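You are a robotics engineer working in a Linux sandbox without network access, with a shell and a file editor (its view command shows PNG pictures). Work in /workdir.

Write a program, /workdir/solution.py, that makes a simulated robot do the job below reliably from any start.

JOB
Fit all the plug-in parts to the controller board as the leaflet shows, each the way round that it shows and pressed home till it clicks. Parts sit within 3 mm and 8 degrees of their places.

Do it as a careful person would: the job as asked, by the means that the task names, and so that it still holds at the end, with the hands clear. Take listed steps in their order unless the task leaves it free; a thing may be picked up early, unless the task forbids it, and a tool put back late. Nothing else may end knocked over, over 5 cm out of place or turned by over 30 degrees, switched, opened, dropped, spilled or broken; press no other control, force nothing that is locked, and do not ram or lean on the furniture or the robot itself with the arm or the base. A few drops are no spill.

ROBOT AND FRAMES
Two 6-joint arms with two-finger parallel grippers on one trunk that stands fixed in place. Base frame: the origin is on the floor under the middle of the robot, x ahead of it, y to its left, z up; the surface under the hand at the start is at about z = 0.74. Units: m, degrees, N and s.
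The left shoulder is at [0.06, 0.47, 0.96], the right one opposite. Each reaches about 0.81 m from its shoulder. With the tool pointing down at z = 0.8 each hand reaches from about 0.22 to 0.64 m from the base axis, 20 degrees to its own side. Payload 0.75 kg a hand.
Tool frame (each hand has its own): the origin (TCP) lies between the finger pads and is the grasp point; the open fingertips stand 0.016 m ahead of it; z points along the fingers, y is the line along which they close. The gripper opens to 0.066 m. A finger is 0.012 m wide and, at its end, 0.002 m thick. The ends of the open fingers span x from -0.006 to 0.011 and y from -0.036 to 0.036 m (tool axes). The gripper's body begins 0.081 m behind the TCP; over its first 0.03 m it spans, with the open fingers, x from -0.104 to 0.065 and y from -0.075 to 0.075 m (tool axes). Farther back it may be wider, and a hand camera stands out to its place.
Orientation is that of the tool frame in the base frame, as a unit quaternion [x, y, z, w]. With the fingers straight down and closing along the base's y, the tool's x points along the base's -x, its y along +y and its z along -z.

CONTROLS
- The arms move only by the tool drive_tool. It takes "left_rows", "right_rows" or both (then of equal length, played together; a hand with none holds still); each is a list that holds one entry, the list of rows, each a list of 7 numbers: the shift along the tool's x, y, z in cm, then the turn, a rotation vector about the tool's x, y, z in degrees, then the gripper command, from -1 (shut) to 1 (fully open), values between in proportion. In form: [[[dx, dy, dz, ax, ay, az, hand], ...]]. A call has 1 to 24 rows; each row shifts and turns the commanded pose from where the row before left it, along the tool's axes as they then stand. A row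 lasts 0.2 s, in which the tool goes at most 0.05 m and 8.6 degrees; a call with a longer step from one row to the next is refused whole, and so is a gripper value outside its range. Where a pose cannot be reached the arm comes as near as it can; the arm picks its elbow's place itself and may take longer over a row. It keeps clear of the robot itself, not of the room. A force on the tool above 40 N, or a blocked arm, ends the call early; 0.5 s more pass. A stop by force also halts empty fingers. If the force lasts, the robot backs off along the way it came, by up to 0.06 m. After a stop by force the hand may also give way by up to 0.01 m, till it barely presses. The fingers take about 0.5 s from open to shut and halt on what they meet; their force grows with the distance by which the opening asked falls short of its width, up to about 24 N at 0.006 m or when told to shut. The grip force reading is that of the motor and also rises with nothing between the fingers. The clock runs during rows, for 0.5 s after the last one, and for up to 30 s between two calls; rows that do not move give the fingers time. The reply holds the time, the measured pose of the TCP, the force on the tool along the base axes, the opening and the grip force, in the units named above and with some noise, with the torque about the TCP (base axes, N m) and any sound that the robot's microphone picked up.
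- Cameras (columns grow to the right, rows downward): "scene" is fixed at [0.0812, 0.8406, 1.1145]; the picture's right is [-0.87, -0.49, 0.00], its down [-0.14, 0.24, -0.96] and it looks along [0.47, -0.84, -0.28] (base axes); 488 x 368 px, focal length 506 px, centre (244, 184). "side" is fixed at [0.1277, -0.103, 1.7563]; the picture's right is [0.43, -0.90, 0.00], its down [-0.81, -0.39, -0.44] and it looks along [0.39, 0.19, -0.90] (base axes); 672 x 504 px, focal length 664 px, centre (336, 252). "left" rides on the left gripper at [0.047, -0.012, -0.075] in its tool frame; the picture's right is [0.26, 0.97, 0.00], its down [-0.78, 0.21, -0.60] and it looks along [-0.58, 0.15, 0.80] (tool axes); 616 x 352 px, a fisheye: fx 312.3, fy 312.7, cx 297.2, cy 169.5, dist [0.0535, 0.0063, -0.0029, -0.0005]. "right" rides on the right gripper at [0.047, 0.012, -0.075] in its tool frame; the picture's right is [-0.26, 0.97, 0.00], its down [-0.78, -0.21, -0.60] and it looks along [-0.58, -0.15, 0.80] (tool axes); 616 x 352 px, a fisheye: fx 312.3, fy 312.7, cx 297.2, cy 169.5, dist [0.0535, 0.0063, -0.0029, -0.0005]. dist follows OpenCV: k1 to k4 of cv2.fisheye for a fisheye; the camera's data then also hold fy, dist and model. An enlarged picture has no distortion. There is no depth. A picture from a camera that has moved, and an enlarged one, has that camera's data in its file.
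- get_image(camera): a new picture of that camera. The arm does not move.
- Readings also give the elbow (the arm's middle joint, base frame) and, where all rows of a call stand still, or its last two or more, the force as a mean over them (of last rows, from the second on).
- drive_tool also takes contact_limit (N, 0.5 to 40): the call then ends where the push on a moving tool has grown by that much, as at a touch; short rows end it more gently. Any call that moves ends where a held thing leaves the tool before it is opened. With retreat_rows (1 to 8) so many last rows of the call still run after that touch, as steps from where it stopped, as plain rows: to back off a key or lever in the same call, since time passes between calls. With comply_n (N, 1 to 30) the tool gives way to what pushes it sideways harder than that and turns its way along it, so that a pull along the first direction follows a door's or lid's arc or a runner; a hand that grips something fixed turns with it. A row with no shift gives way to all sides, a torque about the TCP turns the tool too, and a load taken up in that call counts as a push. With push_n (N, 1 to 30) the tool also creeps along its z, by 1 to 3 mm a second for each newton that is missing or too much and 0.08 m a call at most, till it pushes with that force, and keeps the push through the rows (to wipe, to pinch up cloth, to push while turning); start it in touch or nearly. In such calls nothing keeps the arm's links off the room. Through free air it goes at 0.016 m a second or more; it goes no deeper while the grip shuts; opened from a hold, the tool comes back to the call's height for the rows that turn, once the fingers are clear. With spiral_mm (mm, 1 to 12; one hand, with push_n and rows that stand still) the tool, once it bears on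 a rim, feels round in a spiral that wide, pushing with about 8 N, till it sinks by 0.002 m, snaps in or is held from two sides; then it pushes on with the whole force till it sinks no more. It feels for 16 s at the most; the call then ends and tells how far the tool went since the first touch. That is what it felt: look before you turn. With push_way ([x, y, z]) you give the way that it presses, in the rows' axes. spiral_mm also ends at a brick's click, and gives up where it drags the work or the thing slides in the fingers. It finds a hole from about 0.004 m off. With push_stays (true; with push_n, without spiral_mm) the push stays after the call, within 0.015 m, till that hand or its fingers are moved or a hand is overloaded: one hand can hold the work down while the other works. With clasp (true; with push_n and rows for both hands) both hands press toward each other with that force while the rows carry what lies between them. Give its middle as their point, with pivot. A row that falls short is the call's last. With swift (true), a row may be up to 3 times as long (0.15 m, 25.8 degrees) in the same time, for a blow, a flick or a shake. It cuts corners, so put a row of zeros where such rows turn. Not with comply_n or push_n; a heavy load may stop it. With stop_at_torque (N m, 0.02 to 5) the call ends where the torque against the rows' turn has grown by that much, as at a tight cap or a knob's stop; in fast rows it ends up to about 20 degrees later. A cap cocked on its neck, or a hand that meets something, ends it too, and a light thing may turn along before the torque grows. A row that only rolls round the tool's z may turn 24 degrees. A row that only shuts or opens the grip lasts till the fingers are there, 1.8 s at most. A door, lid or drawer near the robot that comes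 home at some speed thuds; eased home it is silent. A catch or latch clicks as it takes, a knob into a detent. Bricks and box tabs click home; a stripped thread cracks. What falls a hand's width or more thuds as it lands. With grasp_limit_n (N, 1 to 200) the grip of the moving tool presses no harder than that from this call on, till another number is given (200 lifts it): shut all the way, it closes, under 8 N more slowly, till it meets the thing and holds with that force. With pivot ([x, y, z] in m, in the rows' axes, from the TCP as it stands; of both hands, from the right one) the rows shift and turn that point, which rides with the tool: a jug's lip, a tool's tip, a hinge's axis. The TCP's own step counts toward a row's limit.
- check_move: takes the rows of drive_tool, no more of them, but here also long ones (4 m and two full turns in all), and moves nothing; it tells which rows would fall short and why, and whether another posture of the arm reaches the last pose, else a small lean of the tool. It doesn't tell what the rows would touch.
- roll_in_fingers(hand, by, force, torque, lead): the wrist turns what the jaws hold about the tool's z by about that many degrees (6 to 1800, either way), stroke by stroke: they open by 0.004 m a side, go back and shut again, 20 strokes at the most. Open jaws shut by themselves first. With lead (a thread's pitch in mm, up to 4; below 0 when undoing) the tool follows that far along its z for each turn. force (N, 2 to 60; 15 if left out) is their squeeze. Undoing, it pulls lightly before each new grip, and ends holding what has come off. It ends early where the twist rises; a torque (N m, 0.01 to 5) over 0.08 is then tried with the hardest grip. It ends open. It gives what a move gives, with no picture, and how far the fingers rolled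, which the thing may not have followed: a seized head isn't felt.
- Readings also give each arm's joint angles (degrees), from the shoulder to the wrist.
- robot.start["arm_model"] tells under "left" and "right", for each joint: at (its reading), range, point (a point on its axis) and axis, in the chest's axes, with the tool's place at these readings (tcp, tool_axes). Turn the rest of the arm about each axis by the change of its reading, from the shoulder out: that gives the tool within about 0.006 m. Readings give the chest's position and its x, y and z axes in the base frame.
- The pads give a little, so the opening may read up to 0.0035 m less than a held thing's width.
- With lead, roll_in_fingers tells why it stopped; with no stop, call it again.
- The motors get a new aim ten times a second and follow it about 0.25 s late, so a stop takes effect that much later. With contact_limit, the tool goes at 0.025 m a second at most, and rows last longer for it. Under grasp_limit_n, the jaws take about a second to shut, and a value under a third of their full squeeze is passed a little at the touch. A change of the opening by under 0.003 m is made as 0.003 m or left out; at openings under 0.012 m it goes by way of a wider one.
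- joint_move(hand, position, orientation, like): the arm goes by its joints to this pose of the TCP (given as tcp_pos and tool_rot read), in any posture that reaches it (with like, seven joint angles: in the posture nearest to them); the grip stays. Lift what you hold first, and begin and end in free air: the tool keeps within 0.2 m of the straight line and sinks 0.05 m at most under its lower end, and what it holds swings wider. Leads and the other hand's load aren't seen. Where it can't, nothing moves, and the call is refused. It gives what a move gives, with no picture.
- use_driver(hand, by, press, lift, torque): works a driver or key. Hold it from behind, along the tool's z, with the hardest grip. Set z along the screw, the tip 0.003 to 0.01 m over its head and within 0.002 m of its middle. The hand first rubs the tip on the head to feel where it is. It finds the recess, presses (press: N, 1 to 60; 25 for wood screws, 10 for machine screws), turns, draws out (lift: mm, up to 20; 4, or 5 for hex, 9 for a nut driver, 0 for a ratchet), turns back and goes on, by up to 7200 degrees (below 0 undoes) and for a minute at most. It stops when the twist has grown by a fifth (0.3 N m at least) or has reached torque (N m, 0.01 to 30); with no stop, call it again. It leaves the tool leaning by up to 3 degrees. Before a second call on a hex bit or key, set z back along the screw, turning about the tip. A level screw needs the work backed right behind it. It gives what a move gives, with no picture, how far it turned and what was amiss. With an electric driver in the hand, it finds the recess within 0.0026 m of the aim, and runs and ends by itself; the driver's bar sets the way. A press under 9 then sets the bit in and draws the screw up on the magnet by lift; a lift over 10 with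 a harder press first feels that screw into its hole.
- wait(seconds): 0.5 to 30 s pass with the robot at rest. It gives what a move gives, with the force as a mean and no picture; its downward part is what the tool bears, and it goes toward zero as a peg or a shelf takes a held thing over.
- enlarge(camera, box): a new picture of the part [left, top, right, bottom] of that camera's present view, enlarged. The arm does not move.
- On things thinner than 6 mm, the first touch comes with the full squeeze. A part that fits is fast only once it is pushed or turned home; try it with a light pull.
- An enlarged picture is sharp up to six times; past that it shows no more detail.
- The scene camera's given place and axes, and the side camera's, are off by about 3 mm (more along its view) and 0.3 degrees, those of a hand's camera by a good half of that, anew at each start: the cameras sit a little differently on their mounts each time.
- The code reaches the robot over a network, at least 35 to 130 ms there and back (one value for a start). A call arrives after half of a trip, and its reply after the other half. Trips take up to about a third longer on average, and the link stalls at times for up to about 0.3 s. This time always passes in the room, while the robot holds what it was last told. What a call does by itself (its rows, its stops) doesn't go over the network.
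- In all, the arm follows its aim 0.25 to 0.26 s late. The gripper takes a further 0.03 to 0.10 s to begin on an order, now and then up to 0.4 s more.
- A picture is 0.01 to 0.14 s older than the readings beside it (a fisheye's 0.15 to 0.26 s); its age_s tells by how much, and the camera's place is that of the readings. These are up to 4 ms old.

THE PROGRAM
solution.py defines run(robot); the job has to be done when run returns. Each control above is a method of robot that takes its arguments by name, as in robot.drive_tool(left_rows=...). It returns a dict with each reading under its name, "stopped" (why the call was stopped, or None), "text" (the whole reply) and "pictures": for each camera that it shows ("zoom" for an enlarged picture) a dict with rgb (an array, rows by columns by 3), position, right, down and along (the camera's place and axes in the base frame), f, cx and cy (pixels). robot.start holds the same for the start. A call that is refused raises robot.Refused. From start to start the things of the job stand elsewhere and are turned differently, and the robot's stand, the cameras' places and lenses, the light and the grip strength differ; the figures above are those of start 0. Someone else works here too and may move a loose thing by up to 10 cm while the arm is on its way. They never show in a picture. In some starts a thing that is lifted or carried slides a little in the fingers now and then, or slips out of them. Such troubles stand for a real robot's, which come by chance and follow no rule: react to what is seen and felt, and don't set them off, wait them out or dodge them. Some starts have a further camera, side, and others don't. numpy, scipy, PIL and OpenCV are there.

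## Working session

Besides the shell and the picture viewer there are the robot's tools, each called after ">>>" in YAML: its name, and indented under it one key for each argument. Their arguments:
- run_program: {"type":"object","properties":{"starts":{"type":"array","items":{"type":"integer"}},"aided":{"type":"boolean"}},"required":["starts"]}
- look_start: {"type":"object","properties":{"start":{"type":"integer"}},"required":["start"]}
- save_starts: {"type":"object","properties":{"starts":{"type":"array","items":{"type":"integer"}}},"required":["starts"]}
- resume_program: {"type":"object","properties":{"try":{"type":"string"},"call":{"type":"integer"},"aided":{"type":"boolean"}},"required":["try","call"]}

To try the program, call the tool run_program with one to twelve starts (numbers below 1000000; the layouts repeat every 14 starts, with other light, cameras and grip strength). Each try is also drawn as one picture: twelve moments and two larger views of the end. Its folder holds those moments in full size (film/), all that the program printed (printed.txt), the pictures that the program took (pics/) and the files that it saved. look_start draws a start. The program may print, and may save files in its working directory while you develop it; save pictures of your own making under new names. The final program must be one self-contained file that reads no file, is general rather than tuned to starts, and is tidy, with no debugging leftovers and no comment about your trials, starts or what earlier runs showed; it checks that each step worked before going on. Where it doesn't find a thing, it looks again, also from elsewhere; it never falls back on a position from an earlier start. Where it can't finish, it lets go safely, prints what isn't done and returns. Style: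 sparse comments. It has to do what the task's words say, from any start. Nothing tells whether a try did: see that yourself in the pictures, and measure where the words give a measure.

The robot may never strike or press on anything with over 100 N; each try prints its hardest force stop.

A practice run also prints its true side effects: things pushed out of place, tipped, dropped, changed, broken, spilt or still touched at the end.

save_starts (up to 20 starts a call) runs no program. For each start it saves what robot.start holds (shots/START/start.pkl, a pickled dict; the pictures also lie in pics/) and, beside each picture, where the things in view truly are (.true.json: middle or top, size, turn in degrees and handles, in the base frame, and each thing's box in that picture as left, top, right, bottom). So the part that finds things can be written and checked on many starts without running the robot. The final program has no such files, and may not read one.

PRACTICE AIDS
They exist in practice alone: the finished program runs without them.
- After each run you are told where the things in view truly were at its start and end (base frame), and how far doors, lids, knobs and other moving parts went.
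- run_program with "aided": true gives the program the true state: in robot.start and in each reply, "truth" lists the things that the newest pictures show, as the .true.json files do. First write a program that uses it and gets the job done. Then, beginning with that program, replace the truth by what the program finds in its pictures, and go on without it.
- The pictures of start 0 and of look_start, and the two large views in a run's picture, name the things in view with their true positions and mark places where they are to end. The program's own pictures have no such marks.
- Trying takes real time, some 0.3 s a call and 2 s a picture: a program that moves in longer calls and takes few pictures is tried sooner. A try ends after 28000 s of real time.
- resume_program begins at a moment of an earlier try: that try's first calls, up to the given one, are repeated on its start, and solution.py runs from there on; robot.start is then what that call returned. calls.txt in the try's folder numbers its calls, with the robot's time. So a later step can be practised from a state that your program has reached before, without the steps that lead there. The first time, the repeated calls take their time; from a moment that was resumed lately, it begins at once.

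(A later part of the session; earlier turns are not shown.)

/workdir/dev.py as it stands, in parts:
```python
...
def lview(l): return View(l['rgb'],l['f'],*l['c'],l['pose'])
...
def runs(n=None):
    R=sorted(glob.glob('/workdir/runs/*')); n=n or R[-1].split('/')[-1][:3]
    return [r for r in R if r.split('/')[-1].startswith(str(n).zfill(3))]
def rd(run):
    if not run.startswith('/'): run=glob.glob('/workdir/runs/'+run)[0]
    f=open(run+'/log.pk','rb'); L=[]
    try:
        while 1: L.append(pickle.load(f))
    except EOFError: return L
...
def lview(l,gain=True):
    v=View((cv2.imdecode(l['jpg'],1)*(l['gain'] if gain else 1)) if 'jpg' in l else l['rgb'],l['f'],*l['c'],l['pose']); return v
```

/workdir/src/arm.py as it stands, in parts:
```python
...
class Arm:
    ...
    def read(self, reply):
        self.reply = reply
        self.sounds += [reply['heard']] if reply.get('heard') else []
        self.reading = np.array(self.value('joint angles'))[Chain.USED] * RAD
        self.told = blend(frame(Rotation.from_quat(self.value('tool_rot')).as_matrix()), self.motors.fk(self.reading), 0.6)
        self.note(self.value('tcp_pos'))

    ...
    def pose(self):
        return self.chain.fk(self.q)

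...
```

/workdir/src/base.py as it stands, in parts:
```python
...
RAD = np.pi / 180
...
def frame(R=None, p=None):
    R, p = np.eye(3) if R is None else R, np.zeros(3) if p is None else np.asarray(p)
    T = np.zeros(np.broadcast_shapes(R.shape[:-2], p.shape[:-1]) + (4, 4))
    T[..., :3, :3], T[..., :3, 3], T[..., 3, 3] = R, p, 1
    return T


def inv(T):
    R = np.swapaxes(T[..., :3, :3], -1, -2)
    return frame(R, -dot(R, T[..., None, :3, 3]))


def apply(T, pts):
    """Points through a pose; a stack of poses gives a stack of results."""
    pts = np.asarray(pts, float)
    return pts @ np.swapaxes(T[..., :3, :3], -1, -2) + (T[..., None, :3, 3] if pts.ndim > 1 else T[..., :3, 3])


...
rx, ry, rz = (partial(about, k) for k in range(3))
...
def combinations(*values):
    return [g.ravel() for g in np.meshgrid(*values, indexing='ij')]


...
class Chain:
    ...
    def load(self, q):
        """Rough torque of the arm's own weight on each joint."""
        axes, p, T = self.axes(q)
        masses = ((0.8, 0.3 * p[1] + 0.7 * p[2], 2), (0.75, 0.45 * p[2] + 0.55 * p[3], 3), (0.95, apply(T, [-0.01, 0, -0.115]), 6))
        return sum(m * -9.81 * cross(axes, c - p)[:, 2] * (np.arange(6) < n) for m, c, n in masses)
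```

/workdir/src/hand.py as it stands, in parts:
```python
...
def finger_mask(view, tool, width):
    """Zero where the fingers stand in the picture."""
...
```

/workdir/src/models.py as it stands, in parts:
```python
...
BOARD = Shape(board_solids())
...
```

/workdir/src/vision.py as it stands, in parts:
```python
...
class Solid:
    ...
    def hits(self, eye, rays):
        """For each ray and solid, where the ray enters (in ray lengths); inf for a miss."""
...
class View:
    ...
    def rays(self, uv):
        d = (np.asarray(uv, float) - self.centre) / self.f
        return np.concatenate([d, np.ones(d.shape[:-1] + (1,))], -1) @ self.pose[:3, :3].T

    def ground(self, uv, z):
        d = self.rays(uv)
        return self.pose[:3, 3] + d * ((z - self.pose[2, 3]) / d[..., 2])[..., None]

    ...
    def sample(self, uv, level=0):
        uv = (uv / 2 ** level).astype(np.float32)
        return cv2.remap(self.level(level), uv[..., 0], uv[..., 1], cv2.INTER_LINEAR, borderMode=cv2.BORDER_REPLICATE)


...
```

```bash
cd /workdir && cat src/plan.py src/table.py src/job.py exp/devlog.py exp/e14.py dev.py tmp/show.py
```

```text
# ---------------------------------------------------------------- room for the hand

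class Heights:
    """How high things stand over each mm of the table."""
    ORIGIN, CELLS = np.array([0.08, -0.7]), np.array([920, 1450])
    MARGINS = (0, 3, 7)

    def __init__(self, z=None):
        self.z = np.full(self.CELLS, TABLE, np.float32) if z is None else z.copy()
        self.grown = {0: self.z}

    def cells(self, pts):
        c = np.clip((pts[..., :2] - self.ORIGIN) * 1000 + 0.5, 0, self.CELLS - 1).astype(np.int32)
        return c[..., 0], c[..., 1]

    def add_block(self, outline, top):
        i, j = self.cells(outline)
        patch = self.z[i.min():i.max() + 1, j.min():j.max() + 1]
        mask = cv2.fillConvexPoly(np.zeros(patch.shape, np.uint8), cv2.convexHull(np.stack([j - j.min(), i - i.min()], 1)), 1)
        np.maximum(patch, mask * np.float32(top), out=patch)

    def add_shape(self, shape, T):
        for i in np.flatnonzero(np.sort(shape.hi - shape.lo)[:, 0] > 5e-4):
            pts = apply(T, shape.corners(i))
            self.add_block(pts, pts[:, 2].max())

    def at(self, pts, margin=0):
        if margin not in self.grown:
            self.grown[margin] = cv2.dilate(self.z, np.ones((2 * margin + 1,) * 2, np.uint8))
        return self.grown[margin][self.cells(pts)]

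    def room(self, pts, margin=0):
        return (pts[..., 2] - self.at(pts, margin)).min(-1)

    def squeeze(self, tools, width, side):
        """A cost for how tight each tool pose is (inf: it touches)."""
        fingers, body = apply(tools, finger_points(width)), apply(tools, body_points_of(side))
        near, wide = self.room(fingers), self.room(body, 4)
        cost = 0.5 * ramp(1 - near / 0.002) + 0.6 * ramp(-self.room(fingers, 2) / 0.002) + 0.2 * ramp(-self.room(fingers, 4) / 0.002)
        cost += 1.2 * ramp(1 - self.room(body, 8) / 0.012)
        return np.where((near > 0.0003) & (wide > 0.002), cost, np.inf)


# ---------------------------------------------------------------- grasps

class Pinch:
    """One way to pinch a block (mm): by two faces, or by two opposite upright edges."""

    def __init__(self, angle, width, spots, heights, cost):
        self.axes, self.width, self.cost, self.spots = rz(angle), width / 1000, cost, np.array(spots) / 1000
        self.middle = Z * np.mean(heights) / 1000
        along, z = combinations(self.spots, np.linspace(*heights, int(np.ptp(heights)) // 2 + 2) / 1000)
        touched = np.outer(along, self.axes[:, 1]) + np.outer(z, Z)
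        self.touched = (touched, touched * [-1, -1, 1])
        aside = (0,) if self.spots.max() < 0.009 else np.array([0, -1, 1]) * (self.spots.max() - 0.006)
        flip, lean, depth, aside = combinations((0, np.pi), np.arange(0, 360, 4) * RAD, np.arange(-6, 8, 1.5) / 1000, aside)
        tools = frame(rz(angle - np.pi / 2), self.middle) @ frame(ry(np.pi - lean) @ rz(flip), np.outer(aside, X)) @ \
            frame(None, np.outer(depth, Z) - TIP)
        bite = self.bite(tools)
        self.fullest = bite.max()
        self.tools = tools[bite > 0.12 * self.fullest]

    def bite(self, tools):
        """How much of what is to be touched lies well on the pads, for tool poses in the part's axes."""
        shares = []
        for touched in self.touched:
            pts = apply(inv(tools), touched)
            x0, x1, _, _ = section(pts[..., 2])
            depth = TIP[2] - pts[..., 2]
            edge = np.min([depth, pts[..., 0] - x0, x1 - pts[..., 0]], 0)
            shares.append((ramp(edge / 0.003 + 0.15) * ramp((0.017 - depth) / 0.01)).mean(-1))
        return np.minimum(*shares)

    def weakness(self, tools):
        off_centre = np.abs(apply(tools, TIP - 0.003 * Z) @ self.axes[:, 1])
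        return self.cost + 2.5 * ramp(1 - self.bite(tools) / (0.7 * self.fullest)) ** 2 + 1.5 * ramp((off_centre - 0.002) / 0.015)


def pinches(sx, sy, heights, edge_cost):
    found = [Pinch(a, w, np.linspace(-n / 2, n / 2, int(n) // 2 + 1), heights, 0) for a, w, n in ((0, sx, sy), (np.pi / 2, sy, sx))]
    half, slant = np.hypot(sx, sy) / 2 - 0.25, np.arctan2(sy, sx)
    for skew in np.array([0, -9, 9, -18, 18]) * RAD:
        if half * abs(np.sin(skew)) < 4.2 and 12 * RAD < slant + skew < 78 * RAD:
            found += [Pinch(s * (slant + skew), 2 * half * np.cos(skew), [-s * half * np.sin(skew)], heights, edge_cost + 12 * skew ** 2)
                      for s in (1, -1)]
    return found


BLOCKS = {'driver': (23, 30, (9.5, 11.1), 2.0), 'processor': (51.7, 23, (9.5, 11.1), 2.5), 'regulator': (23, 25, (9.5, 11.1), 2.0),
          'heat sink': (14, 14, (3, 16.7), 1.2), 'relay': (22, 16, (8, 28), 1.2), 'plug': (22, 12, (8, 20), 1.2),
          'fuse': (19, 5, (7.7, 18.5), 1.5)}


def family(kind):
    return kind if kind in BLOCKS else kind.split()[-1]


class Grasps:
    """All the tool poses, in a part's axes, that hold it."""

    def __init__(self, kind):
        self.pinches = [Pinch(a * RAD, 18, [0], (1, 15), 0) for a in range(0, 180, 15)] if kind == 'knob' else pinches(*BLOCKS[kind])
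        self.tools = np.concatenate([p.tools for p in self.pinches])
        self.cost = np.concatenate([p.weakness(p.tools) for p in self.pinches])
        self.way = np.concatenate([[k] * len(p.tools) for k, p in enumerate(self.pinches)])
        self.width = np.array([p.width for p in self.pinches])[self.way]

    def pinch_of(self, tool):
        return max(self.pinches, key=lambda p: abs(tool[:3, 1] @ p.axes[:, 0]))


grasps_of = lru_cache(1)(Grasps)


def opened(width):
    return np.clip(width + 0.008, 0.014, 0.066)


def pose_costs(arm, tools, widths, heights):
    """For each tool pose, the cost of reaching it from above with the jaws that far open."""
    tilt = np.arccos(np.clip(-tools[:, 2, 2], -1, 1)) / RAD
    cost = np.where(tilt < 66, (tilt / 55) ** 2, np.inf)
    ok = np.isfinite(cost)
    cost[ok] += arm.chain.solve(tools[ok])[1] + 0.2 * arm.chain.solve(shifted(tools[ok], 0.03 * Z))[1]
    for width in np.unique(widths):
        some = np.flatnonzero(np.isfinite(cost) & (widths == width))
        for k in range(0, len(some), 400):
            cost[some[k:k + 400]] += heights.squeeze(tools[some[k:k + 400]], width, arm.side)
    return cost


# ---------------------------------------------------------------- what lies on the table

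def plan_view(view, middle, reach, pitch, z):
    """The picture as if seen from above: grid points, their colours and which of them are seen."""
    steps = np.arange(-reach, reach, pitch)
    pts = np.stack(np.meshgrid(middle[0] + steps, middle[1] + steps, [z], indexing='ij'), -1)[:, :, 0]
    uv = view.project(pts)
    level = int(np.clip(np.log2(view.f * pitch / np.linalg.norm(view.pose[:3, 3] - middle)), 0, 3))
    return pts, view.sample(uv, level), view.inside(uv)


def board_guesses(view, middle):
    """Poses of the board whose colours, seen from above, match the picture best."""
    pitch, weights = 0.003, np.array([1, 1, 0.2], np.float32)
    pts, rgb, seen = plan_view(view, middle, 0.36, pitch, MAT_TOP + PCB / 1000)
    mat = PAINT_TINT[PAINT_NAMES.index('mat')]
    picture = np.where(seen[..., None], tint(rgb), mat) * weights
    x, y = combinations(*[np.arange(-46, 47) * pitch] * 2)
    depth = BOARD.hits(100 * Z, np.stack([x, y, 0 * x - 100], 1))
    model = (np.where(np.isfinite(depth.min(1))[:, None], PAINT_TINT[BOARD.paint[depth.argmin(1)]], mat) * weights).reshape(93, 93, 3)
    found = []
    for yaw in range(0, 360, 4):
        turned = cv2.warpAffine(model, cv2.getRotationMatrix2D((46, 46), yaw, 1), (93, 93), borderMode=cv2.BORDER_REPLICATE)
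        _, score, _, (j, i) = cv2.minMaxLoc(cv2.matchTemplate(picture, turned, cv2.TM_CCOEFF_NORMED))
        found.append((score, frame(rz(yaw * RAD), [*pts[i + 46, j + 46, :2], MAT_TOP])))
    best = max(found, key=lambda f: f[0])[1]
    return best, best @ frame(rz(np.pi))


# ---------------------------------------------------------------- the job

class Job:
    def __init__(self, robot):
        self.arms = [Arm(robot, 'left'), Arm(robot, 'right')]
        self.steps = leaflet_steps()
        self.cal = None
        self.heights = Heights(np.full(Heights.CELLS, 0.81, np.float32))

    def other(self, arm):
        return self.arms[arm is self.arms[0]]

    def nearer_arm(self, point):
        return min(self.arms, key=lambda arm: np.linalg.norm(point - arm.chain.shoulder))

    # -------- getting about

    def room_along(self, arm, path):
        tools, other = arm.chain.fk(np.array(path)), self.other(arm)
        pts = apply(tools, np.concatenate([finger_points(arm.width), body_points_of(arm.side), TIP + 0.02 * np.eye(3), TIP - 0.02 * np.eye(3)]))
        apart = np.minimum(*room_in_hand(apply(inv(other.pose), pts), other.width, other.side))
        return np.minimum(self.heights.room(pts, 8), apart - 0.01)

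    def travel(self, arm, goal, rest=2):
        """Through free air to a posture, by the first of several ways that has room."""
        lift = np.eye(6)[1] * RAD
        ways = [[], [arm.q - 6 * lift], [goal - 6 * lift]] + [[arm.q - k * lift, goal - k * lift] for k in (5, 10, 18)]
        ways.append([arm.q - 10 * lift, arm.home, goal - 10 * lift])
        tried = []
        for via in ways:
            path = [q for a, b in pairwise([arm.q, *via, goal]) for q in arm.sweep(a, b)]
            room = self.room_along(arm, [q for a, b in pairwise([arm.q] + path) for q in (a, (a + b) / 2)] + [goal])
            from_end = np.minimum(np.arange(len(room)), np.arange(len(room))[::-1])
            tried.append((np.min(room - np.minimum(min(room[0], room[-1]) - 0.002 + 0.003 * from_end, 0.025)), path))
            if tried[-1][0] >= 0:
                break
        arm.follow(max(tried, key=lambda t: t[0])[1], rest)

    def park(self, arm):
        if np.abs(arm.q - arm.home).max() > 8 * RAD:
            self.travel(arm, arm.home, 0)

    def vantage(self, arm, point, distance, slope=25, turn=0):
        """Take the camera to where it sees the point from about that distance, slope and side."""
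        way = point - arm.chain.shoulder
        aside, tilt, off, far = combinations(np.arange(-75, 76, 25) * RAD, np.arange(-15, 50, 10) * RAD, np.array([20, 28, 36, 44]) * RAD,
                                             distance * np.array([1, 1.15, 1.35, 1.6, 2]))
        seen_at = arm.eye * [1, 0, 1] + far[:, None] * np.stack([-np.sin(off), 0 * off, np.cos(off)], 1)
        tools = frame(pointing(np.arctan2(way[1], way[0]) + aside, tilt), point) @ frame(None, -seen_at)
        q, cost = arm.chain.solve(tools)
        cost += 4 * np.log(far / distance) + (((tilt + off) / RAD - slope) / 25) ** 2 + ((aside / RAD - turn) / 50) ** 2 + (off / RAD - 30) ** 2 / 500
        best = [i for i in np.argsort(cost)[:150] if np.isfinite(cost[i])]
        hand = np.concatenate([finger_points(0.066), body_points_of(arm.side)])
        best = [i for i, room in zip(best, self.heights.room(apply(tools[best], hand), 8)) if room > 0.012]
        if not best:
            raise Setback('no view of that spot')
        self.park(self.other(arm))
        arm.set_jaws(0.066)
        self.travel(arm, q[best[0]])

    def look_down(self, arm, point, radius):
        view = arm.look(point, radius)
        view.seen = finger_mask(view, arm.pose, arm.width)
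        return view

    # -------- the board

    def find_board(self):
        for x, y in ((0.52, 0), (0.5, 0.2), (0.5, -0.2), (0.38, 0), (0.62, 0)):
            point = np.array([x, y, MAT_TOP])
            arm = self.nearer_arm(point)
            self.vantage(arm, point, 0.36)
            view = self.look_down(arm, point, 0.2)
            T, quality, _ = max((fit_pose(view, BOARD, T, loose(0.015, 5), (3, 2, 2, 1, 1, 0), count=500) for T in board_guesses(view, point)),
                                key=lambda fit: fit[1])
            trace('board', view, [(BOARD, T)], quality)
            if quality > 0.3:
                centre = apply(T, BOARD.middle)
                self.cal = Calibration(self.arms, frame(rz(np.arctan2(T[1, 0], T[0, 0])), [*centre[:2], MAT_TOP]))
                return
        raise Setback('the board was not found')

    def sight_board(self, view, others=()):
        """Where this picture shows the board; a good sighting also improves the arm's calibration."""
        fresh = sum(s[0] is view.arm for s in self.cal.sightings) < 4
        T, quality, covariance = fit_pose(view, BOARD, self.cal.board, 3 * self.cal.spread(view),
                                          (4, 4, 3, 3, 2, 2, 1, 1, 0) if fresh else (3, 2, 1, 1, 0), others, 600)
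        trace('sight', view, [(BOARD, T)], quality)
        return self.cal.add(view, T, covariance) if quality > 0.33 else None

    def calibrate(self, arm):
        self.park(self.other(arm))
        middle = apply(self.cal.board, BOARD.middle)
        way = (middle - arm.chain.shoulder) * [1, 1, 0]
        good = 0
        for aside, tilt, roll, back in ((0, 10, 0, 11), (35, 35, -60, 9), (0, 15, -70, 9), (0, 40, 0, 10), (-35, 35, 60, 9), (0, 15, 70, 9),
                                        (-50, 20, 0, 12), (50, 20, 0, 12), (0, 25, 30, 14), (0, 25, -30, 14)):
            tools = frame(pointing(np.arctan2(way[1], way[0]) + aside * RAD, tilt * RAD, roll * RAD),
                          middle - np.outer(np.arange(8) * 0.015, unit(way))) @ frame(None, [0.03, 0, -back / 100])
            q, strain = arm.chain.solve(tools)
            self.travel(arm, q[np.argmin(strain + 0.3 * np.arange(8))])
            view = self.look_down(arm, apply(arm.pose @ arm.mount, [0, -0.015, 0.2]), 0.1)
            good += self.sight_board(view) is not None
            if good == 6:
                return
        raise Setback('the %s camera does not see the board well' % arm.name)


import pickle, time, traceback, os
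np.set_printoptions(precision=2, suppress=True, linewidth=200)
LOG, OUT, NOW = [], open('out.txt', 'w', buffering=1), [0.0]
NAME = {id(BOARD): 'board', **{id(s): k for k, s in SHAPES.items()}}
f1 = lambda a: ' '.join('%.1f' % x for x in a)
def out(*a): OUT.write('%6.1f ' % NOW[0] + ' '.join('%.2f' % x if isinstance(x, (float, np.floating)) else str(x) for x in a) + '\n')
def rel(S, T): D = inv(S) @ T; return f1(np.concatenate([D[:3, 3] * 1e3, rotvec(D) / RAD]))
def dump(d):
    with open('log.pk', 'ab') as f: pickle.dump(d, f)
def trace(tag, view, items=(), *notes, **more):
    NOW.append(0); out('#%d' % (len(NOW) - 2), tag, view.arm.name, *notes)
    rgb = np.clip(view.rgb / view.arm.gain, 0, 255).astype(np.uint8)
    dump(dict(kind='pic', tag=tag, jpg=cv2.imencode('.jpg', rgb, [1, 95])[1], gain=view.arm.gain, f=view.f, c=view.centre, pose=view.pose.copy(), tool=view.arm.pose,
              width=view.arm.width, arm=view.arm.name, items=[(NAME.get(id(s)), T) for s, T in items], t=NOW[0], notes=notes, **more))
_read = Arm.read
def _r(s, reply):
    _read(s, reply); NOW[0] = reply['time']
    if reply.get('stopped') or reply.get('heard'): out('!!', s.name, reply.get('heard'), (reply.get('stopped') or '')[:150])
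Arm.read = _r
def run(robot):
    try:
        j=Job(robot)
        for a in j.arms: a.jump(a.home)
        j.find_board()
        for a in j.arms: j.calibrate(a)
        out('board',j.cal.board[:3,3]*1e3,np.arctan2(j.cal.board[1,0],j.cal.board[0,0])/RAD,j.cal.x[:6]*1e3)
        for ys in ((-.36,-.2,-.04),(.11,.27,.43)):
            for k,y in enumerate(ys):
                for x in (.31,.48,.65)[::1 if k%2 else -1]:
                    p=np.array([x,y,MAT_TOP]); a=j.nearer_arm(p); j.vantage(a,p,.27,15); trace('survey',j.look_down(a,p,.15),point=p,board=j.cal.board)
        dump(dict(kind='truth',things=robot.get_image(camera='side').get('truth'),start=robot.start.get('truth')))
        out('cpu',time.process_time())
    except Exception: print(traceback.format_exc()[-700:])
exec(open('/workdir/src/base.py').read())
import json, pickle, glob
from PIL import Image
np.set_printoptions(precision=4,suppress=True,linewidth=200)
def loadpic(f):
    p={k:(np.array(v) if isinstance(v,list) else v) for k,v in json.load(open(f[:-4]+'.json')).items()}
    p['rgb']=np.array(Image.open(f).convert('RGB')); return p
def camT(p):
    R=np.stack([p['right'],p['down'],p['along']],1); u,_,v=np.linalg.svd(R)
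    return frame(u@v,p['position'])
def proj(p,pts,T=None):
    c=apply(inv(camT(p) if T is None else T),pts)
    return np.stack([p['cx']+p['f']*c[...,0]/c[...,2],p['cy']+p['f']*c[...,1]/c[...,2]],-1)
def back(p,uv,z,T=None):
    T=camT(p) if T is None else T; uv=np.array(uv,float)
    d=np.stack([(uv[...,0]-p['cx'])/p['f'],(uv[...,1]-p['cy'])/p['f'],np.ones(uv.shape[:-1])],-1)@T[:3,:3].T
    return T[:3,3]+d*((z-T[2,3])/d[...,2])[...,None]
def tri(obs):
    A=np.zeros((3,3));b=np.zeros(3)
    for p,uv in obs:
        T=camT(p); d=unit(T[:3,:3]@[(uv[0]-p['cx'])/p['f'],(uv[1]-p['cy'])/p['f'],1]); M=np.eye(3)-np.outer(d,d); A+=M;b+=M@T[:3,3]
    return np.linalg.solve(A,b)
def lastrun(): return sorted(glob.glob('/workdir/runs/*'))[-1]
exec(open('/workdir/src/vision.py').read())
def mkview(p,gain=1): return View(p['rgb']*np.asarray(gain,np.float32),p['f'],p['cx']-.5,p['cy']-.5,camT(p))
def draw(view,items,up=1):
    im=np.clip(view.rgb,0,255).astype(np.uint8).copy()
    if up!=1: im=cv2.resize(im,None,fx=up,fy=up,interpolation=cv2.INTER_CUBIC)
    for sh,T,*c in items:
        o=sh.outline(apply(inv(T),view.pose[:3,3]),0.0004 if sh.size.max()<.1 else .0007)
        for u,v in (view.project(apply(T,o['pts']))+.5)*up:
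            if 0<=u<im.shape[1] and 0<=v<im.shape[0]: im[int(v),int(u)]=c[0] if c else (255,255,0)
    return im
def sheet(ims,cols,out,scale=1):
    if scale!=1: ims=[cv2.resize(i,None,fx=scale,fy=scale,interpolation=cv2.INTER_AREA) for i in ims]
    h=max(i.shape[0] for i in ims);w=max(i.shape[1] for i in ims)
    W=np.zeros((h*((len(ims)+cols-1)//cols),w*cols,3),np.uint8)
    for k,i in enumerate(ims): W[k//cols*h:k//cols*h+i.shape[0],k%cols*w:k%cols*w+i.shape[1]]=i
    Image.fromarray(W).save(out)
def label(im,t): cv2.putText(im,t,(3,14),0,0.45,(0,0,0),3); cv2.putText(im,t,(3,14),0,0.45,(255,255,255),1); return im
for _f in ('models','search','hand','arm','plan'): exec(open('/workdir/src/%s.py'%_f).read())
def lview(l): return View(l['rgb'],l['f'],*l['c'],l['pose'])
def loadlog(run=None): return pickle.load(open((run or lastrun())+'/log.pkl','rb'))
exec(open('/workdir/src/table.py').read())
def runs(n=None):
    R=sorted(glob.glob('/workdir/runs/*')); n=n or R[-1].split('/')[-1][:3]
    return [r for r in R if r.split('/')[-1].startswith(str(n).zfill(3))]
def rd(run):
    if not run.startswith('/'): run=glob.glob('/workdir/runs/'+run)[0]
    f=open(run+'/log.pk','rb'); L=[]
    try:
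        while 1: L.append(pickle.load(f))
    except EOFError: return L
def pics(run): return [l for l in rd(run) if l['kind']=='pic']
def lview(l,gain=True):
    v=View((cv2.imdecode(l['jpg'],1)*(l['gain'] if gain else 1)) if 'jpg' in l else l['rgb'],l['f'],*l['c'],l['pose']); return v
exec(open('/workdir/dev.py').read())
import sys
# show.py run_glob  expr(list of indexes | tag)  [cols] [scale]
P=pics(sys.argv[1]); a=sys.argv[2]
I=[i for i,l in enumerate(P) if l['tag'] in a.split(',')] if a[0].isalpha() else list(eval('np.r_['+a+']'))
ims=[]
for i in I:
    l=P[i]; v=lview(l); ims.append(label(draw(v,[(BOARD if k=='board' else SHAPES[k],T) for k,T in l['items'] if k]),'%d %s %s'%(i,l['tag'],' '.join('%.2f'%x if isinstance(x,float) else str(x) for x in l['notes'])[:50])))
c=int(sys.argv[3]) if len(sys.argv)>3 else min(len(ims),4)
sheet(ims,c,'/workdir/tmp/a.png',float(sys.argv[4]) if len(sys.argv)>4 else min(1,2.4/c))
```

```bash
cd /workdir && cat exp/lab.py exp/e12.py; cat tmp/c.py; cat tmp/reach.py; ls runs tmp shots | head -150
```

```text
import pickle, time
np.set_printoptions(precision=2,suppress=True,linewidth=200)
LOG=[]
def save(): pickle.dump(LOG,open('log.pkl','wb'))
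def tool(p,az,tilt,roll=0): return frame(rz(az*RAD)@ry(np.pi-tilt*RAD)@rz(roll*RAD),p)
_play=Arm.play
def _p(s,aims,grip=None,**o):
    a0=s.aim.copy(); q0=s.reading.copy(); r=_play(s,aims,grip,**o)
    LOG.append(dict(kind='move',h=s.name,aims=np.array(aims),a0=a0,q0=q0,q=s.reading.copy(),pose=s.pose,o=o,r={k:v for k,v in s.reply.items() if k!='truth'})); return r
Arm.play=_p
def keep(v,tag,items=()):
    LOG.append(dict(kind='pic',tag=tag,rgb=v.rgb.astype(np.uint8),f=v.f,c=v.centre,pose=v.pose.copy(),tool=v.arm.pose,items=list(items),width=v.arm.value('gripper_width')))
def go(A,T,pace=1,**o):
    q=A.chain.ik(T); return A.follow(A.sweep(A.q,q,pace),**o)
def line(A,T,step=.01,start=None,**o): return A.follow(A.straight(A.pose if start is None else start,T,step),**o)
def err(A,T): return np.concatenate([(A.pose[:3,3]-T[:3,3])*1e3,rotvec(A.pose@inv(T))/RAD])
def see_board(cal,A,others=(),box=(160,0,440,280),v=None):
    v=v or A.look(box)
    T,q,cov=fit_pose(v,BOARD,cal.board,3*cal.spread(v),(4,4,3,3,2,2,1,1,0) if sum(s[0] is A for s in cal.sightings)<3 else (3,2,1,1,0),others,600)
    if q>.33: T=cal.add(v,T,cov)
    return v,T,q
def setup(robot):
    L,R=Arm(robot,'left'),Arm(robot,'right'); t=robot.start['truth'][0]
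    cal=Calibration([L,R],frame(rz(t['yaw']*RAD),[*t['centre'][:2],.752]))
    for A,s in ((R,-1),(L,1)): A.jump(A.chain.ik(tool([.33,s*.33,1.0],0,0)))
    return L,R,cal
def calibrate(cal,A):
    b=cal.board[:3,3]+[0,0,.02]; d=b-A.chain.shoulder; az=np.arctan2(d[1],d[0])/RAD; out=[]
    for da,t,r,h in ((0,10,0,.11),(35,35,-60,.09),(-35,35,60,.09),(0,40,0,.10),(0,15,70,.09),(0,15,-70,.09)):
        for k in range(6):
            T=tool(b-unit(d*[1,1,0])*.015*k,az+da,t,r)@frame(None,[.03,0,-h])
            if np.isfinite(A.chain.solve(T)[1]): break
        go(A,T,rest=2); out.append(see_board(cal,A)[2])
    print('cal',np.array(out),A.offset/RAD)
FINDERS={}
def locate(v,kind,p,K=8,up=None,others=()):
    if kind not in FINDERS: FINDERS[kind]=Finder(SHAPES[kind])
    f=FINDERS[kind]; sc,ax,mid=f.guesses(v,p,None if up is None else lambda ax:ax[:,2,:]@up>.9); out=[]; used=[]
    for i in np.argsort(-sc)[:400]:
        if any(np.trace(ax[i].T@u)>1+2*np.cos(22*RAD) for u in used): continue
        used.append(ax[i]); R=rot(rotvec(ax[i].astype(float)))
        T,q,_=fit_pose(v,f.shape,frame(R,mid[i]-R@f.shape.middle),loose(.006,15),(2,2,1,1,0),others,count=140)
        out.append((q+.5*colour_match(v,f.shape,T),q,T))
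        if len(used)>=K: break
    _,q,T=max(out,key=lambda o:o[0]); T,q,_=fit_pose(v,f.shape,T,loose(.003,5),(1,0,0),others,count=400)
    return T,q
def run(robot):
    import traceback
    try: main(robot)
    except Exception: print(traceback.format_exc()[-700:])
    finally: save()
def grip_for(w): return float(np.clip(w/.033-1,-1,1))
def grasp(az,tilt,p,flip=0): return tool(np.array(p)/1000,az,tilt,flip)@frame(None,-TIP)
def truth(robot,name,k=0): return np.array([t for t in robot.start['truth'] if name in t['name']][k]['centre'])
def inspect(A,kind,p,up=None):
    d=p-A.chain.shoulder; az=np.arctan2(d[1],d[0])/RAD
    for t in range(5,50,5):
        T=tool(p,az,t)@frame(None,[.004,0,-.045])
        if np.isfinite(A.chain.solve(T)[1]): break
    go(A,shifted(T,[0,0,.04]),rest=0,grip=1); line(A,T,.02); v=A.look([215,25,395,205])
    T,q=locate(v,kind,p,up=up); keep(v,'part',[(kind,T)]); LOG[-1]['q']=q; print(kind,'q %.2f'%q,(apply(T,SHAPES[kind].middle)-p)*1e3,T[2,:3]); return T
def in_hand(A,kind,H,tag='held',box=(215,25,395,205)):
    v=A.look(box); T,q,c=fit_pose(v,SHAPES[kind],A.pose@H,loose(.002,6),(3,2,2,1,1,0,0),count=400); keep(v,tag,[(kind,T)])
    N=inv(A.pose)@T; m=SHAPES[kind].middle; print(tag,'q %.2f'%q,'slid',(apply(N,m)-apply(H,m))*1e3,rotvec(N@inv(H))/RAD,'w',A.value('gripper_width')); return N,v
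def rel(S,T): D=inv(S)@T; return np.concatenate([D[:3,3]*1e3,rotvec(D)/RAD])
def say(A): return {k:v for k,v in A.reply.items() if k not in('text','truth') and v is not None and not k.startswith(('left','right','chest','pict'))}
def extra(A): return [l for l in A.reply['text'].split('\n') if not l.startswith(('left','right','chest','time'))]
def pick(A,kind,P,G,w):
    T=P@G
    go(A,shifted(T,[0,0,.04]),grip=grip_for(w)); line(A,shifted(T,[0,0,.012]),.01,rest=2); line(A,shifted(T,[0,0,.001]),.004,rest=2); print('at',err(A,T))
    H=inv(A.pose)@P; H[1,3]-=apply(H,SHAPES[kind].middle)[1]; A.play([A.aim]*4,-1)
    line(A,shifted(A.pose,[0,0,.07]),.02); return in_hand(A,kind,H,'lifted')[0]
def raw(A,rows,**o):
    A.read(A.robot.drive_tool(**{A.name+'_rows':[rows]},**o)); A.aim=A.reading.copy()
OUT=[]
def out(*a): OUT.append(' '.join(str(x) for x in a)); open('out.txt','w').write('\n'.join(OUT)+'\n')
f1=lambda a:' '.join('%5.1f'%x for x in a)
STIFF=np.array([360,270,230,110,300,20.])
def lean(A,T,F,at,way=None,rows=2,grip=None):
    q=A.chain.ik(T); J=A.chain.jacobian(q); F=np.array(F,float)
    tau=J.T@np.concatenate([F,np.cross(at-T[:3,3],F)])
    v=np.linalg.solve(J,np.concatenate([unit(F) if way is None else way,np.zeros(3)])); w=np.clip(v/np.abs(v).max()*4,-1,1)
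    aim=q-A.offset-A.lag_at(q,w)+tau/STIFF
    return A.play([A.aim+(aim-A.aim)*(i+1)/rows for i in range(rows)]+[aim],grip)
def enter(A,S,H,depth,pre=.003,sunk=.0005):
    at=lambda d:shifted(S@inv(H),d)
    line(A,at([0,0,depth+.010]),.006,rest=1); bias=np.zeros(3)
    line(A,at([0,0,depth+.003]),.003,start=at([0,0,depth+.010]),rest=1); s='  '
    z=depth-pre
    for k in range(14):
        e=(A.pose@H)[:3,3]-S[:3,3]; s+='(%.1f %.1f %.1f %.0f)'%(*rel(S,A.pose@H)[:3],A.value('ft_force')[2])
        if k and e[2]<depth-sunk and np.hypot(*e[:2])<.0005: break
        bias[:2]-=.7*e[:2]
        if k and e[2]>depth+.0001: z-=.0015
        A.follow([A.chain.ik(at(bias+[0,0,z]))],rest=1)
    out(s); return bias
def shove(A,S,H,forces,top=.012):
    for F in forces:
        z=max(rel(S,A.pose@H)[2]/1000-.002,0)
        ok=lean(A,shifted(S@inv(H),[0,0,z]),[0,0,-F],apply(S,[0,0,top])); out(F,f1(rel(S,A.pose@H)),A.value('ft_force'),extra(A),say(A))
        if not ok or [l for l in extra(A) if 'stops so far' not in l]: break
def unload(A): A.follow([A.q],rest=1)
def release(A,w,back=.03):
    unload(A); A.play([A.aim]*3,grip_for(w)); line(A,shifted(A.pose,[0,0,back]),.01,rest=2)
def check(A,cal,kind,S,others=(),tag='check'):
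    v,_,_=see_board(cal,A,[(SHAPES[kind],S)]+list(others)); v=A.look((215,25,395,205))
    T,q,c=fit_pose(v,SHAPES[kind],S,loose(.003,5),(3,2,2,1,1,0,0),[(BOARD,cal.board)],count=400); keep(v,tag,[(kind,T)]); out(tag,kind,'q %.2f'%q,f1(rel(S,T))); return T
def poke(A,p,az,tilt,forces):
    T=tool(p,az,tilt)@frame(None,-TIP); low=min(apply(T,finger_points(0))[:,2]); T=shifted(T,[0,0,p[2]-low])
    line(A,shifted(T,[0,0,.02]),.02,grip=-1,rest=3); line(A,shifted(T,[0,0,.004]),.005)
    for F in forces:
        ok=lean(A,T,[0,0,-F],p); out('poke',F,f1(err(A,T)),A.value('ft_force'),extra(A),say(A))
        if not ok: break
    line(A,shifted(T,[0,0,.03]),.01,grip=0.5,rest=2)
NAMES={'heat sink':'heat','processor':'processor','regulator':'regulator','relay':'relay','plug':'plug'}
def fetch(robot,A,kind,up=Z,key=lambda p:p[0]):
    for k in range(3):
        tr=robot.start['truth'] if k==0 else robot.get_image(camera='side')['truth']
        c=[t['centre'] for t in tr if NAMES.get(kind,kind) in t['name'] and t['centre'][2]<.77]
        if c:
            T=inspect(A,kind,np.array(min(c,key=key)),up)
            if LOG[-1]['q']>.3: return T
        line(A,shifted(A.pose,[-.1,0,.15]),.04)
def main(robot):
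    L,R,cal=setup(robot); calibrate(cal,L); A=L
    kind='blue driver'; P=fetch(robot,A,kind)
    S=cal.board@frame(None,[0,.006,.02405])
    H=pick(A,kind,P,grasp(90,35,[0,0,7.5]),.036)
    go(A,shifted(S@inv(H),[0,0,.05]))
    line(A,shifted(S@inv(H),[0,0,.02]),.01,rest=2); see_board(cal,A,[(SHAPES[kind],A.pose@H)])
    H,v=in_hand(A,kind,H)
    enter(A,S,H,.006)
    shove(A,S,H,(4,8,12,16,20,24,28))
    H,v=in_hand(A,kind,H,'down'); out('down',f1(rel(S,A.pose@H)))
    release(A,.034); T=check(A,cal,kind,S)
    poke(A,apply(T,[0,-.001,.0136]),0,35,(5,10,15,20,25,30,35)); T=check(A,cal,kind,S)
    k2='heat sink'; c=[t['centre'] for t in robot.start['truth'] if 'heatsink' in t['name']]; c=np.array(min(c,key=lambda p:p[0]))
    P=fetch(robot,A,k2)
    if P[0,1]<0: P=P@frame(rz(np.pi))
    S2=T@frame(None,[0,-.00205,.0118])
    H=pick(A,k2,P,grasp(90,35,[0,0,7]),.028)
    go(A,shifted(S2@inv(H),[0,0,.05]))
    line(A,shifted(S2@inv(H),[0,0,.02]),.01,rest=2); see_board(cal,A,[(SHAPES[k2],A.pose@H),(SHAPES[kind],T)])
    H,v=in_hand(A,k2,H)
    enter(A,S2,H,.0018)
    shove(A,S2,H,(4,8,12,16,20,24))
    H,v=in_hand(A,k2,H,'down'); out('down',f1(rel(S2,A.pose@H)))
    release(A,.026); U=check(A,cal,k2,S2,[(SHAPES[kind],T)])
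    poke(A,apply(U,[0,0,.0167]),0,35,(5,10,15,20,25)); U=check(A,cal,k2,S2)
exec(open('dev.py').read())
np.set_printoptions(precision=2)
for r in runs(24)+runs(25):
    L=rd(r); B=[l for l in L if 'board' in l][0]['board']; tb=L[-1]['start'][0]; W=B@inv(frame(rz(tb['yaw']*RAD),[*tb['centre'][:2],.752]))
    o={}
    for l in L:
        if l.get('tag')=='survey':
            v=lview(l); m=finger_mask(v,l['tool'],l['width']); uv=np.stack(combinations(*[np.arange(5,610,6.)]*2),1); p=apply(inv(W),v.ground(uv,.752)); c=v.sample(uv[None])[0]; ok=m[uv[:,1].astype(int),uv[:,0].astype(int)]>0
            mat=ok&(abs(p[:,0]-.55)<.125)&(abs(p[:,1]-.03)<.35)&(abs(p[:,1]-.02)>.14); tab=ok&(abs(p[:,0]-.31)<.08)&(abs(p[:,1])<.35)
            for n,k in (('mat',mat),('tab',tab)):
                if k.sum()>500: o.setdefault((l['arm'][0],n),[]).append(np.median(c[k],0))
    print(r[-7:],*['%s%s %s %.0f..%.0f'%(*k,np.mean([x/x[1] for x in a],0)[[0,2]],min(x[1] for x in a),max(x[1] for x in a)) for k,a in sorted(o.items())])
exec(open('dev.py').read())
import time
s=pickle.load(open('shots/0/start.pkl','rb'))
class FA: pass
arms=[]
for h in ('left','right'):
    a=FA(); a.name=h; a.side=1 if h=='left' else -1; a.chain=Chain(s['arm_model'][h],np.array(s['chest position'])); arms.append(a)
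t=time.time();print({k:len(grasps_of(k).tools) for k in BLOCKS},time.time()-t)
for name,(x,y,yaw) in {0:(.559,.03,-90),4:(.576,.007,-176),5:(.522,.015,18),6:(.503,.009,148),8:(.537,.021,133),9:(.576,.049,-178),11:(.577,.017,3),12:(.55,-.009,173)}.items():
    B=frame(rz(yaw*RAD),[x,y,.752]); base=Heights(); base.add_block(np.array([[.41,-.335],[.69,-.335],[.69,.395],[.41,.395]]),.752)
    for k in range(0,200,2): base.add_block(np.array([[.718+k/1e3,-.19],[1,-.19],[1,.245],[.718+k/1e3,.245]]),.745+k*.0019)
    base.add_shape(BOARD,B); o=[]; t=time.time()
    for step in leaflet_steps():
        for p in step:
            Hh=Heights(base.z); g=grasps_of(family(p.kind)); best=[]
            for a in arms:
                c=np.min([pose_costs(a,B@S@g.tools,opened(g.width)-.003,Hh) for S in p.seats],0)+g.cost; i=c.argmin()
                best.append((c[i],a.name[0],g.way[i],np.arccos(-g.tools[i,2,2])/RAD,min((a.chain.solve(B@S@g.tools[i]) for S in p.seats),key=lambda r:r[1])[0][1]/RAD))
            b=min(best); o.append('%s:%s%d/%.0f/%.1f/%.0f'%(p.kind[:2],b[1],b[2],b[3],b[0],b[4])) if b[0]>1.7 else 0
            base.add_shape(SHAPES[p.kind],B@p.seats[0])
    print(name,' '.join(o),'%.0fs'%(time.time()-t))
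runs:
002_start0
003_start2
005_start0
006_start0
007_start4
008_start1
008_start2
008_start7
008_start8
009_start0
010_start0
010_start4
010_start8
011_start0
011_start8
012_start0
013_start0
014_start0
015_start0
016_start0
017_start0
018_start0
019_start0
020_start0
021_start0
022_start4
023_start8
024_start8
025_start15
025_start19
025_start23
025_start26
025_start27

shots:
0
1
10
100
101
102
103
104
105
11
12
13
14
15
16
17
18
19
2
20
21
22
23
24
25
26
27
3
4
5
6
7
8
9

tmp:
Pboard.pkl
Pparts.pkl
a.png
b.png
bv.py
bviews.pkl
c.py
cal.py
cal2.py
cal3.py
cm.py
ct.py
fg.py
fg2.py
fits7.pkl
fits7b.pkl
fits8.pkl
fr.py
g.py
k.py
leaf1.png
leaf5.png
leaf9.png
o.py
reach.py
show.py
side0.png
side12.png
side4.png
side8.png
src_v1
t.py
```

View /workdir/start0/pics/000_side.png

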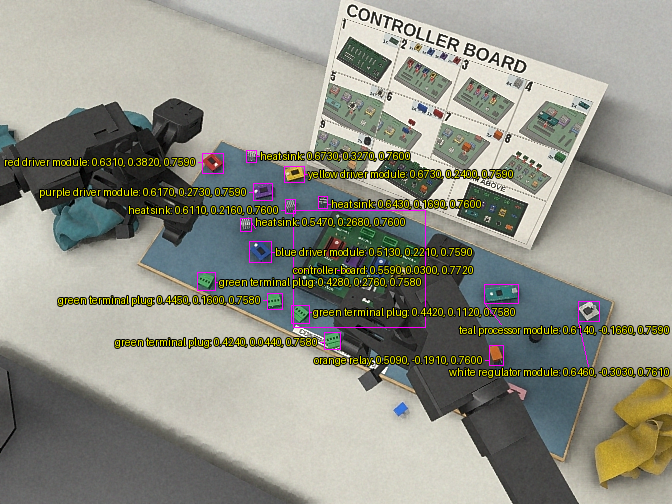

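```bash
cd /workdir && python3 tmp/show.py '025_start19' survey 6 0.42
```

```text
(no output)
```

View /workdir/tmp/a.png

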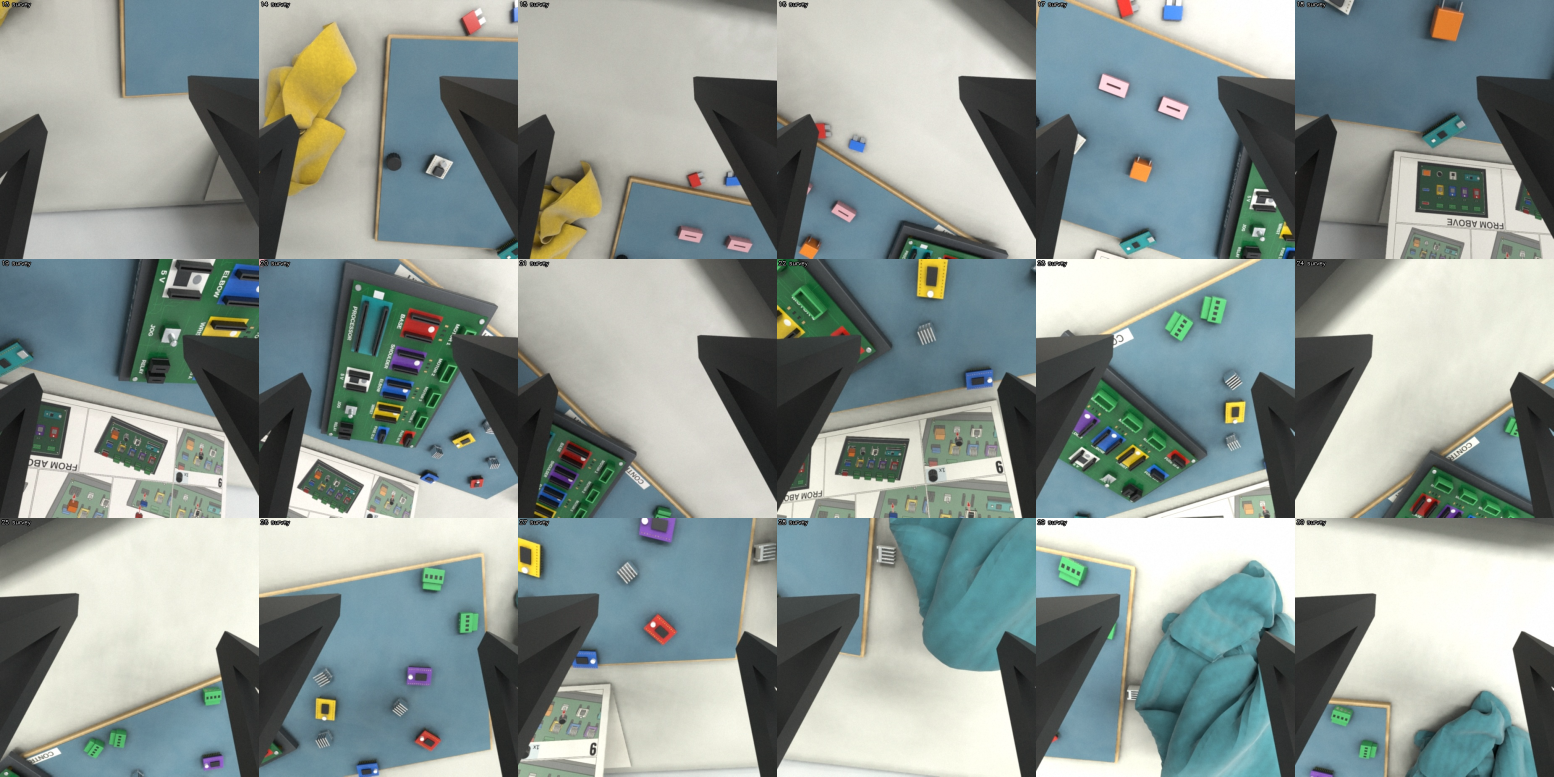

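```bash
cd /workdir && cat > tmp/m1.py <<'EOF'
exec(open('dev.py').read())
import sys,time
np.set_printoptions(precision=3)
ims=[]
for r in runs(24)+runs(25):
    L=rd(r); B=[l for l in L if 'board' in l][0]['board']; tb=L[-1]['start'][0]; W=B@inv(frame(rz(tb['yaw']*RAD),[*tb['centre'][:2],.752]))
    o=[];pc=[]
    for l in L:
        if l.get('tag') in('survey','sight'):
            v=lview(l); m=finger_mask(v,l['tool'],l['width']); uv=np.stack(combinations(*[np.arange(5,610,6.)]*2),1); p=apply(inv(W),v.ground(uv,.752)); c=v.sample(uv[None])[0]; ok=m[uv[:,1].astype(int),uv[:,0].astype(int)]>0
            eye=apply(inv(B),v.pose[:3,3]); d=BOARD.hits(eye,v.rays(uv)@B[:3,:3]); hit=np.isfinite(d.min(1)); pcb=ok&hit&(d.argmin(1)==1)
            mat=ok&(abs(p[:,0]-.55)<.125)&(abs(p[:,1]-.03)<.35)&~hit; tab=ok&(abs(p[:,0]-.31)<.08)&(abs(p[:,1])<.35)
            if mat.sum()>300 and tab.sum()>300: o.append(np.median(c[tab],0)/np.median(c[mat],0)*[85,113,133])
            if mat.sum()>300 and pcb.sum()>300: pc.append(np.median(c[pcb],0)/np.median(c[mat],0)*[85,113,133])
    print(r[-7:],np.median(o,0).round(),np.std(o,0).round(),np.median(pc,0).round(),np.std(pc,0).round())
EOF
python3 tmp/m1.py; python3 - <<'EOF'
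import pickle
s=pickle.load(open('/workdir/shots/0/start.pkl','rb'))
print(s['arm_model']['left']['range'], s['arm_model']['right']['range'])
EOF
```

```text
_start8 [183. 186. 189.] [12. 13. 12.] [49. 86. 64.] [ 8. 10.  9.]
start15 [183. 189. 192.] [9. 9. 9.] [52. 89. 67.] [6. 7. 6.]
start19 [178. 183. 188.] [7. 7. 6.] [49. 90. 65.] [ 8. 11.  9.]
start23 [186. 188. 191.] [8. 8. 8.] [51. 95. 69.] [ 8. 12.  9.]
start26 [185. 190. 192.] [10.  8. 10.] [49. 89. 65.] [ 6. 11.  8.]
start27 [178. 184. 191.] [11.  9. 10.] [50. 91. 65.] [10.  9. 12.]
[[-175.0, 175.0], [-104.0, 70.0], [0.0, 0.0], [2.0, 178.0], [-175.0, 175.0], [-105.0, 126.0], [-175.0, 175.0]] [[-175.0, 175.0], [-104.0, 70.0], [0.0, 0.0], [2.0, 178.0], [-175.0, 175.0], [-105.0, 126.0], [-175.0, 175.0]]
```

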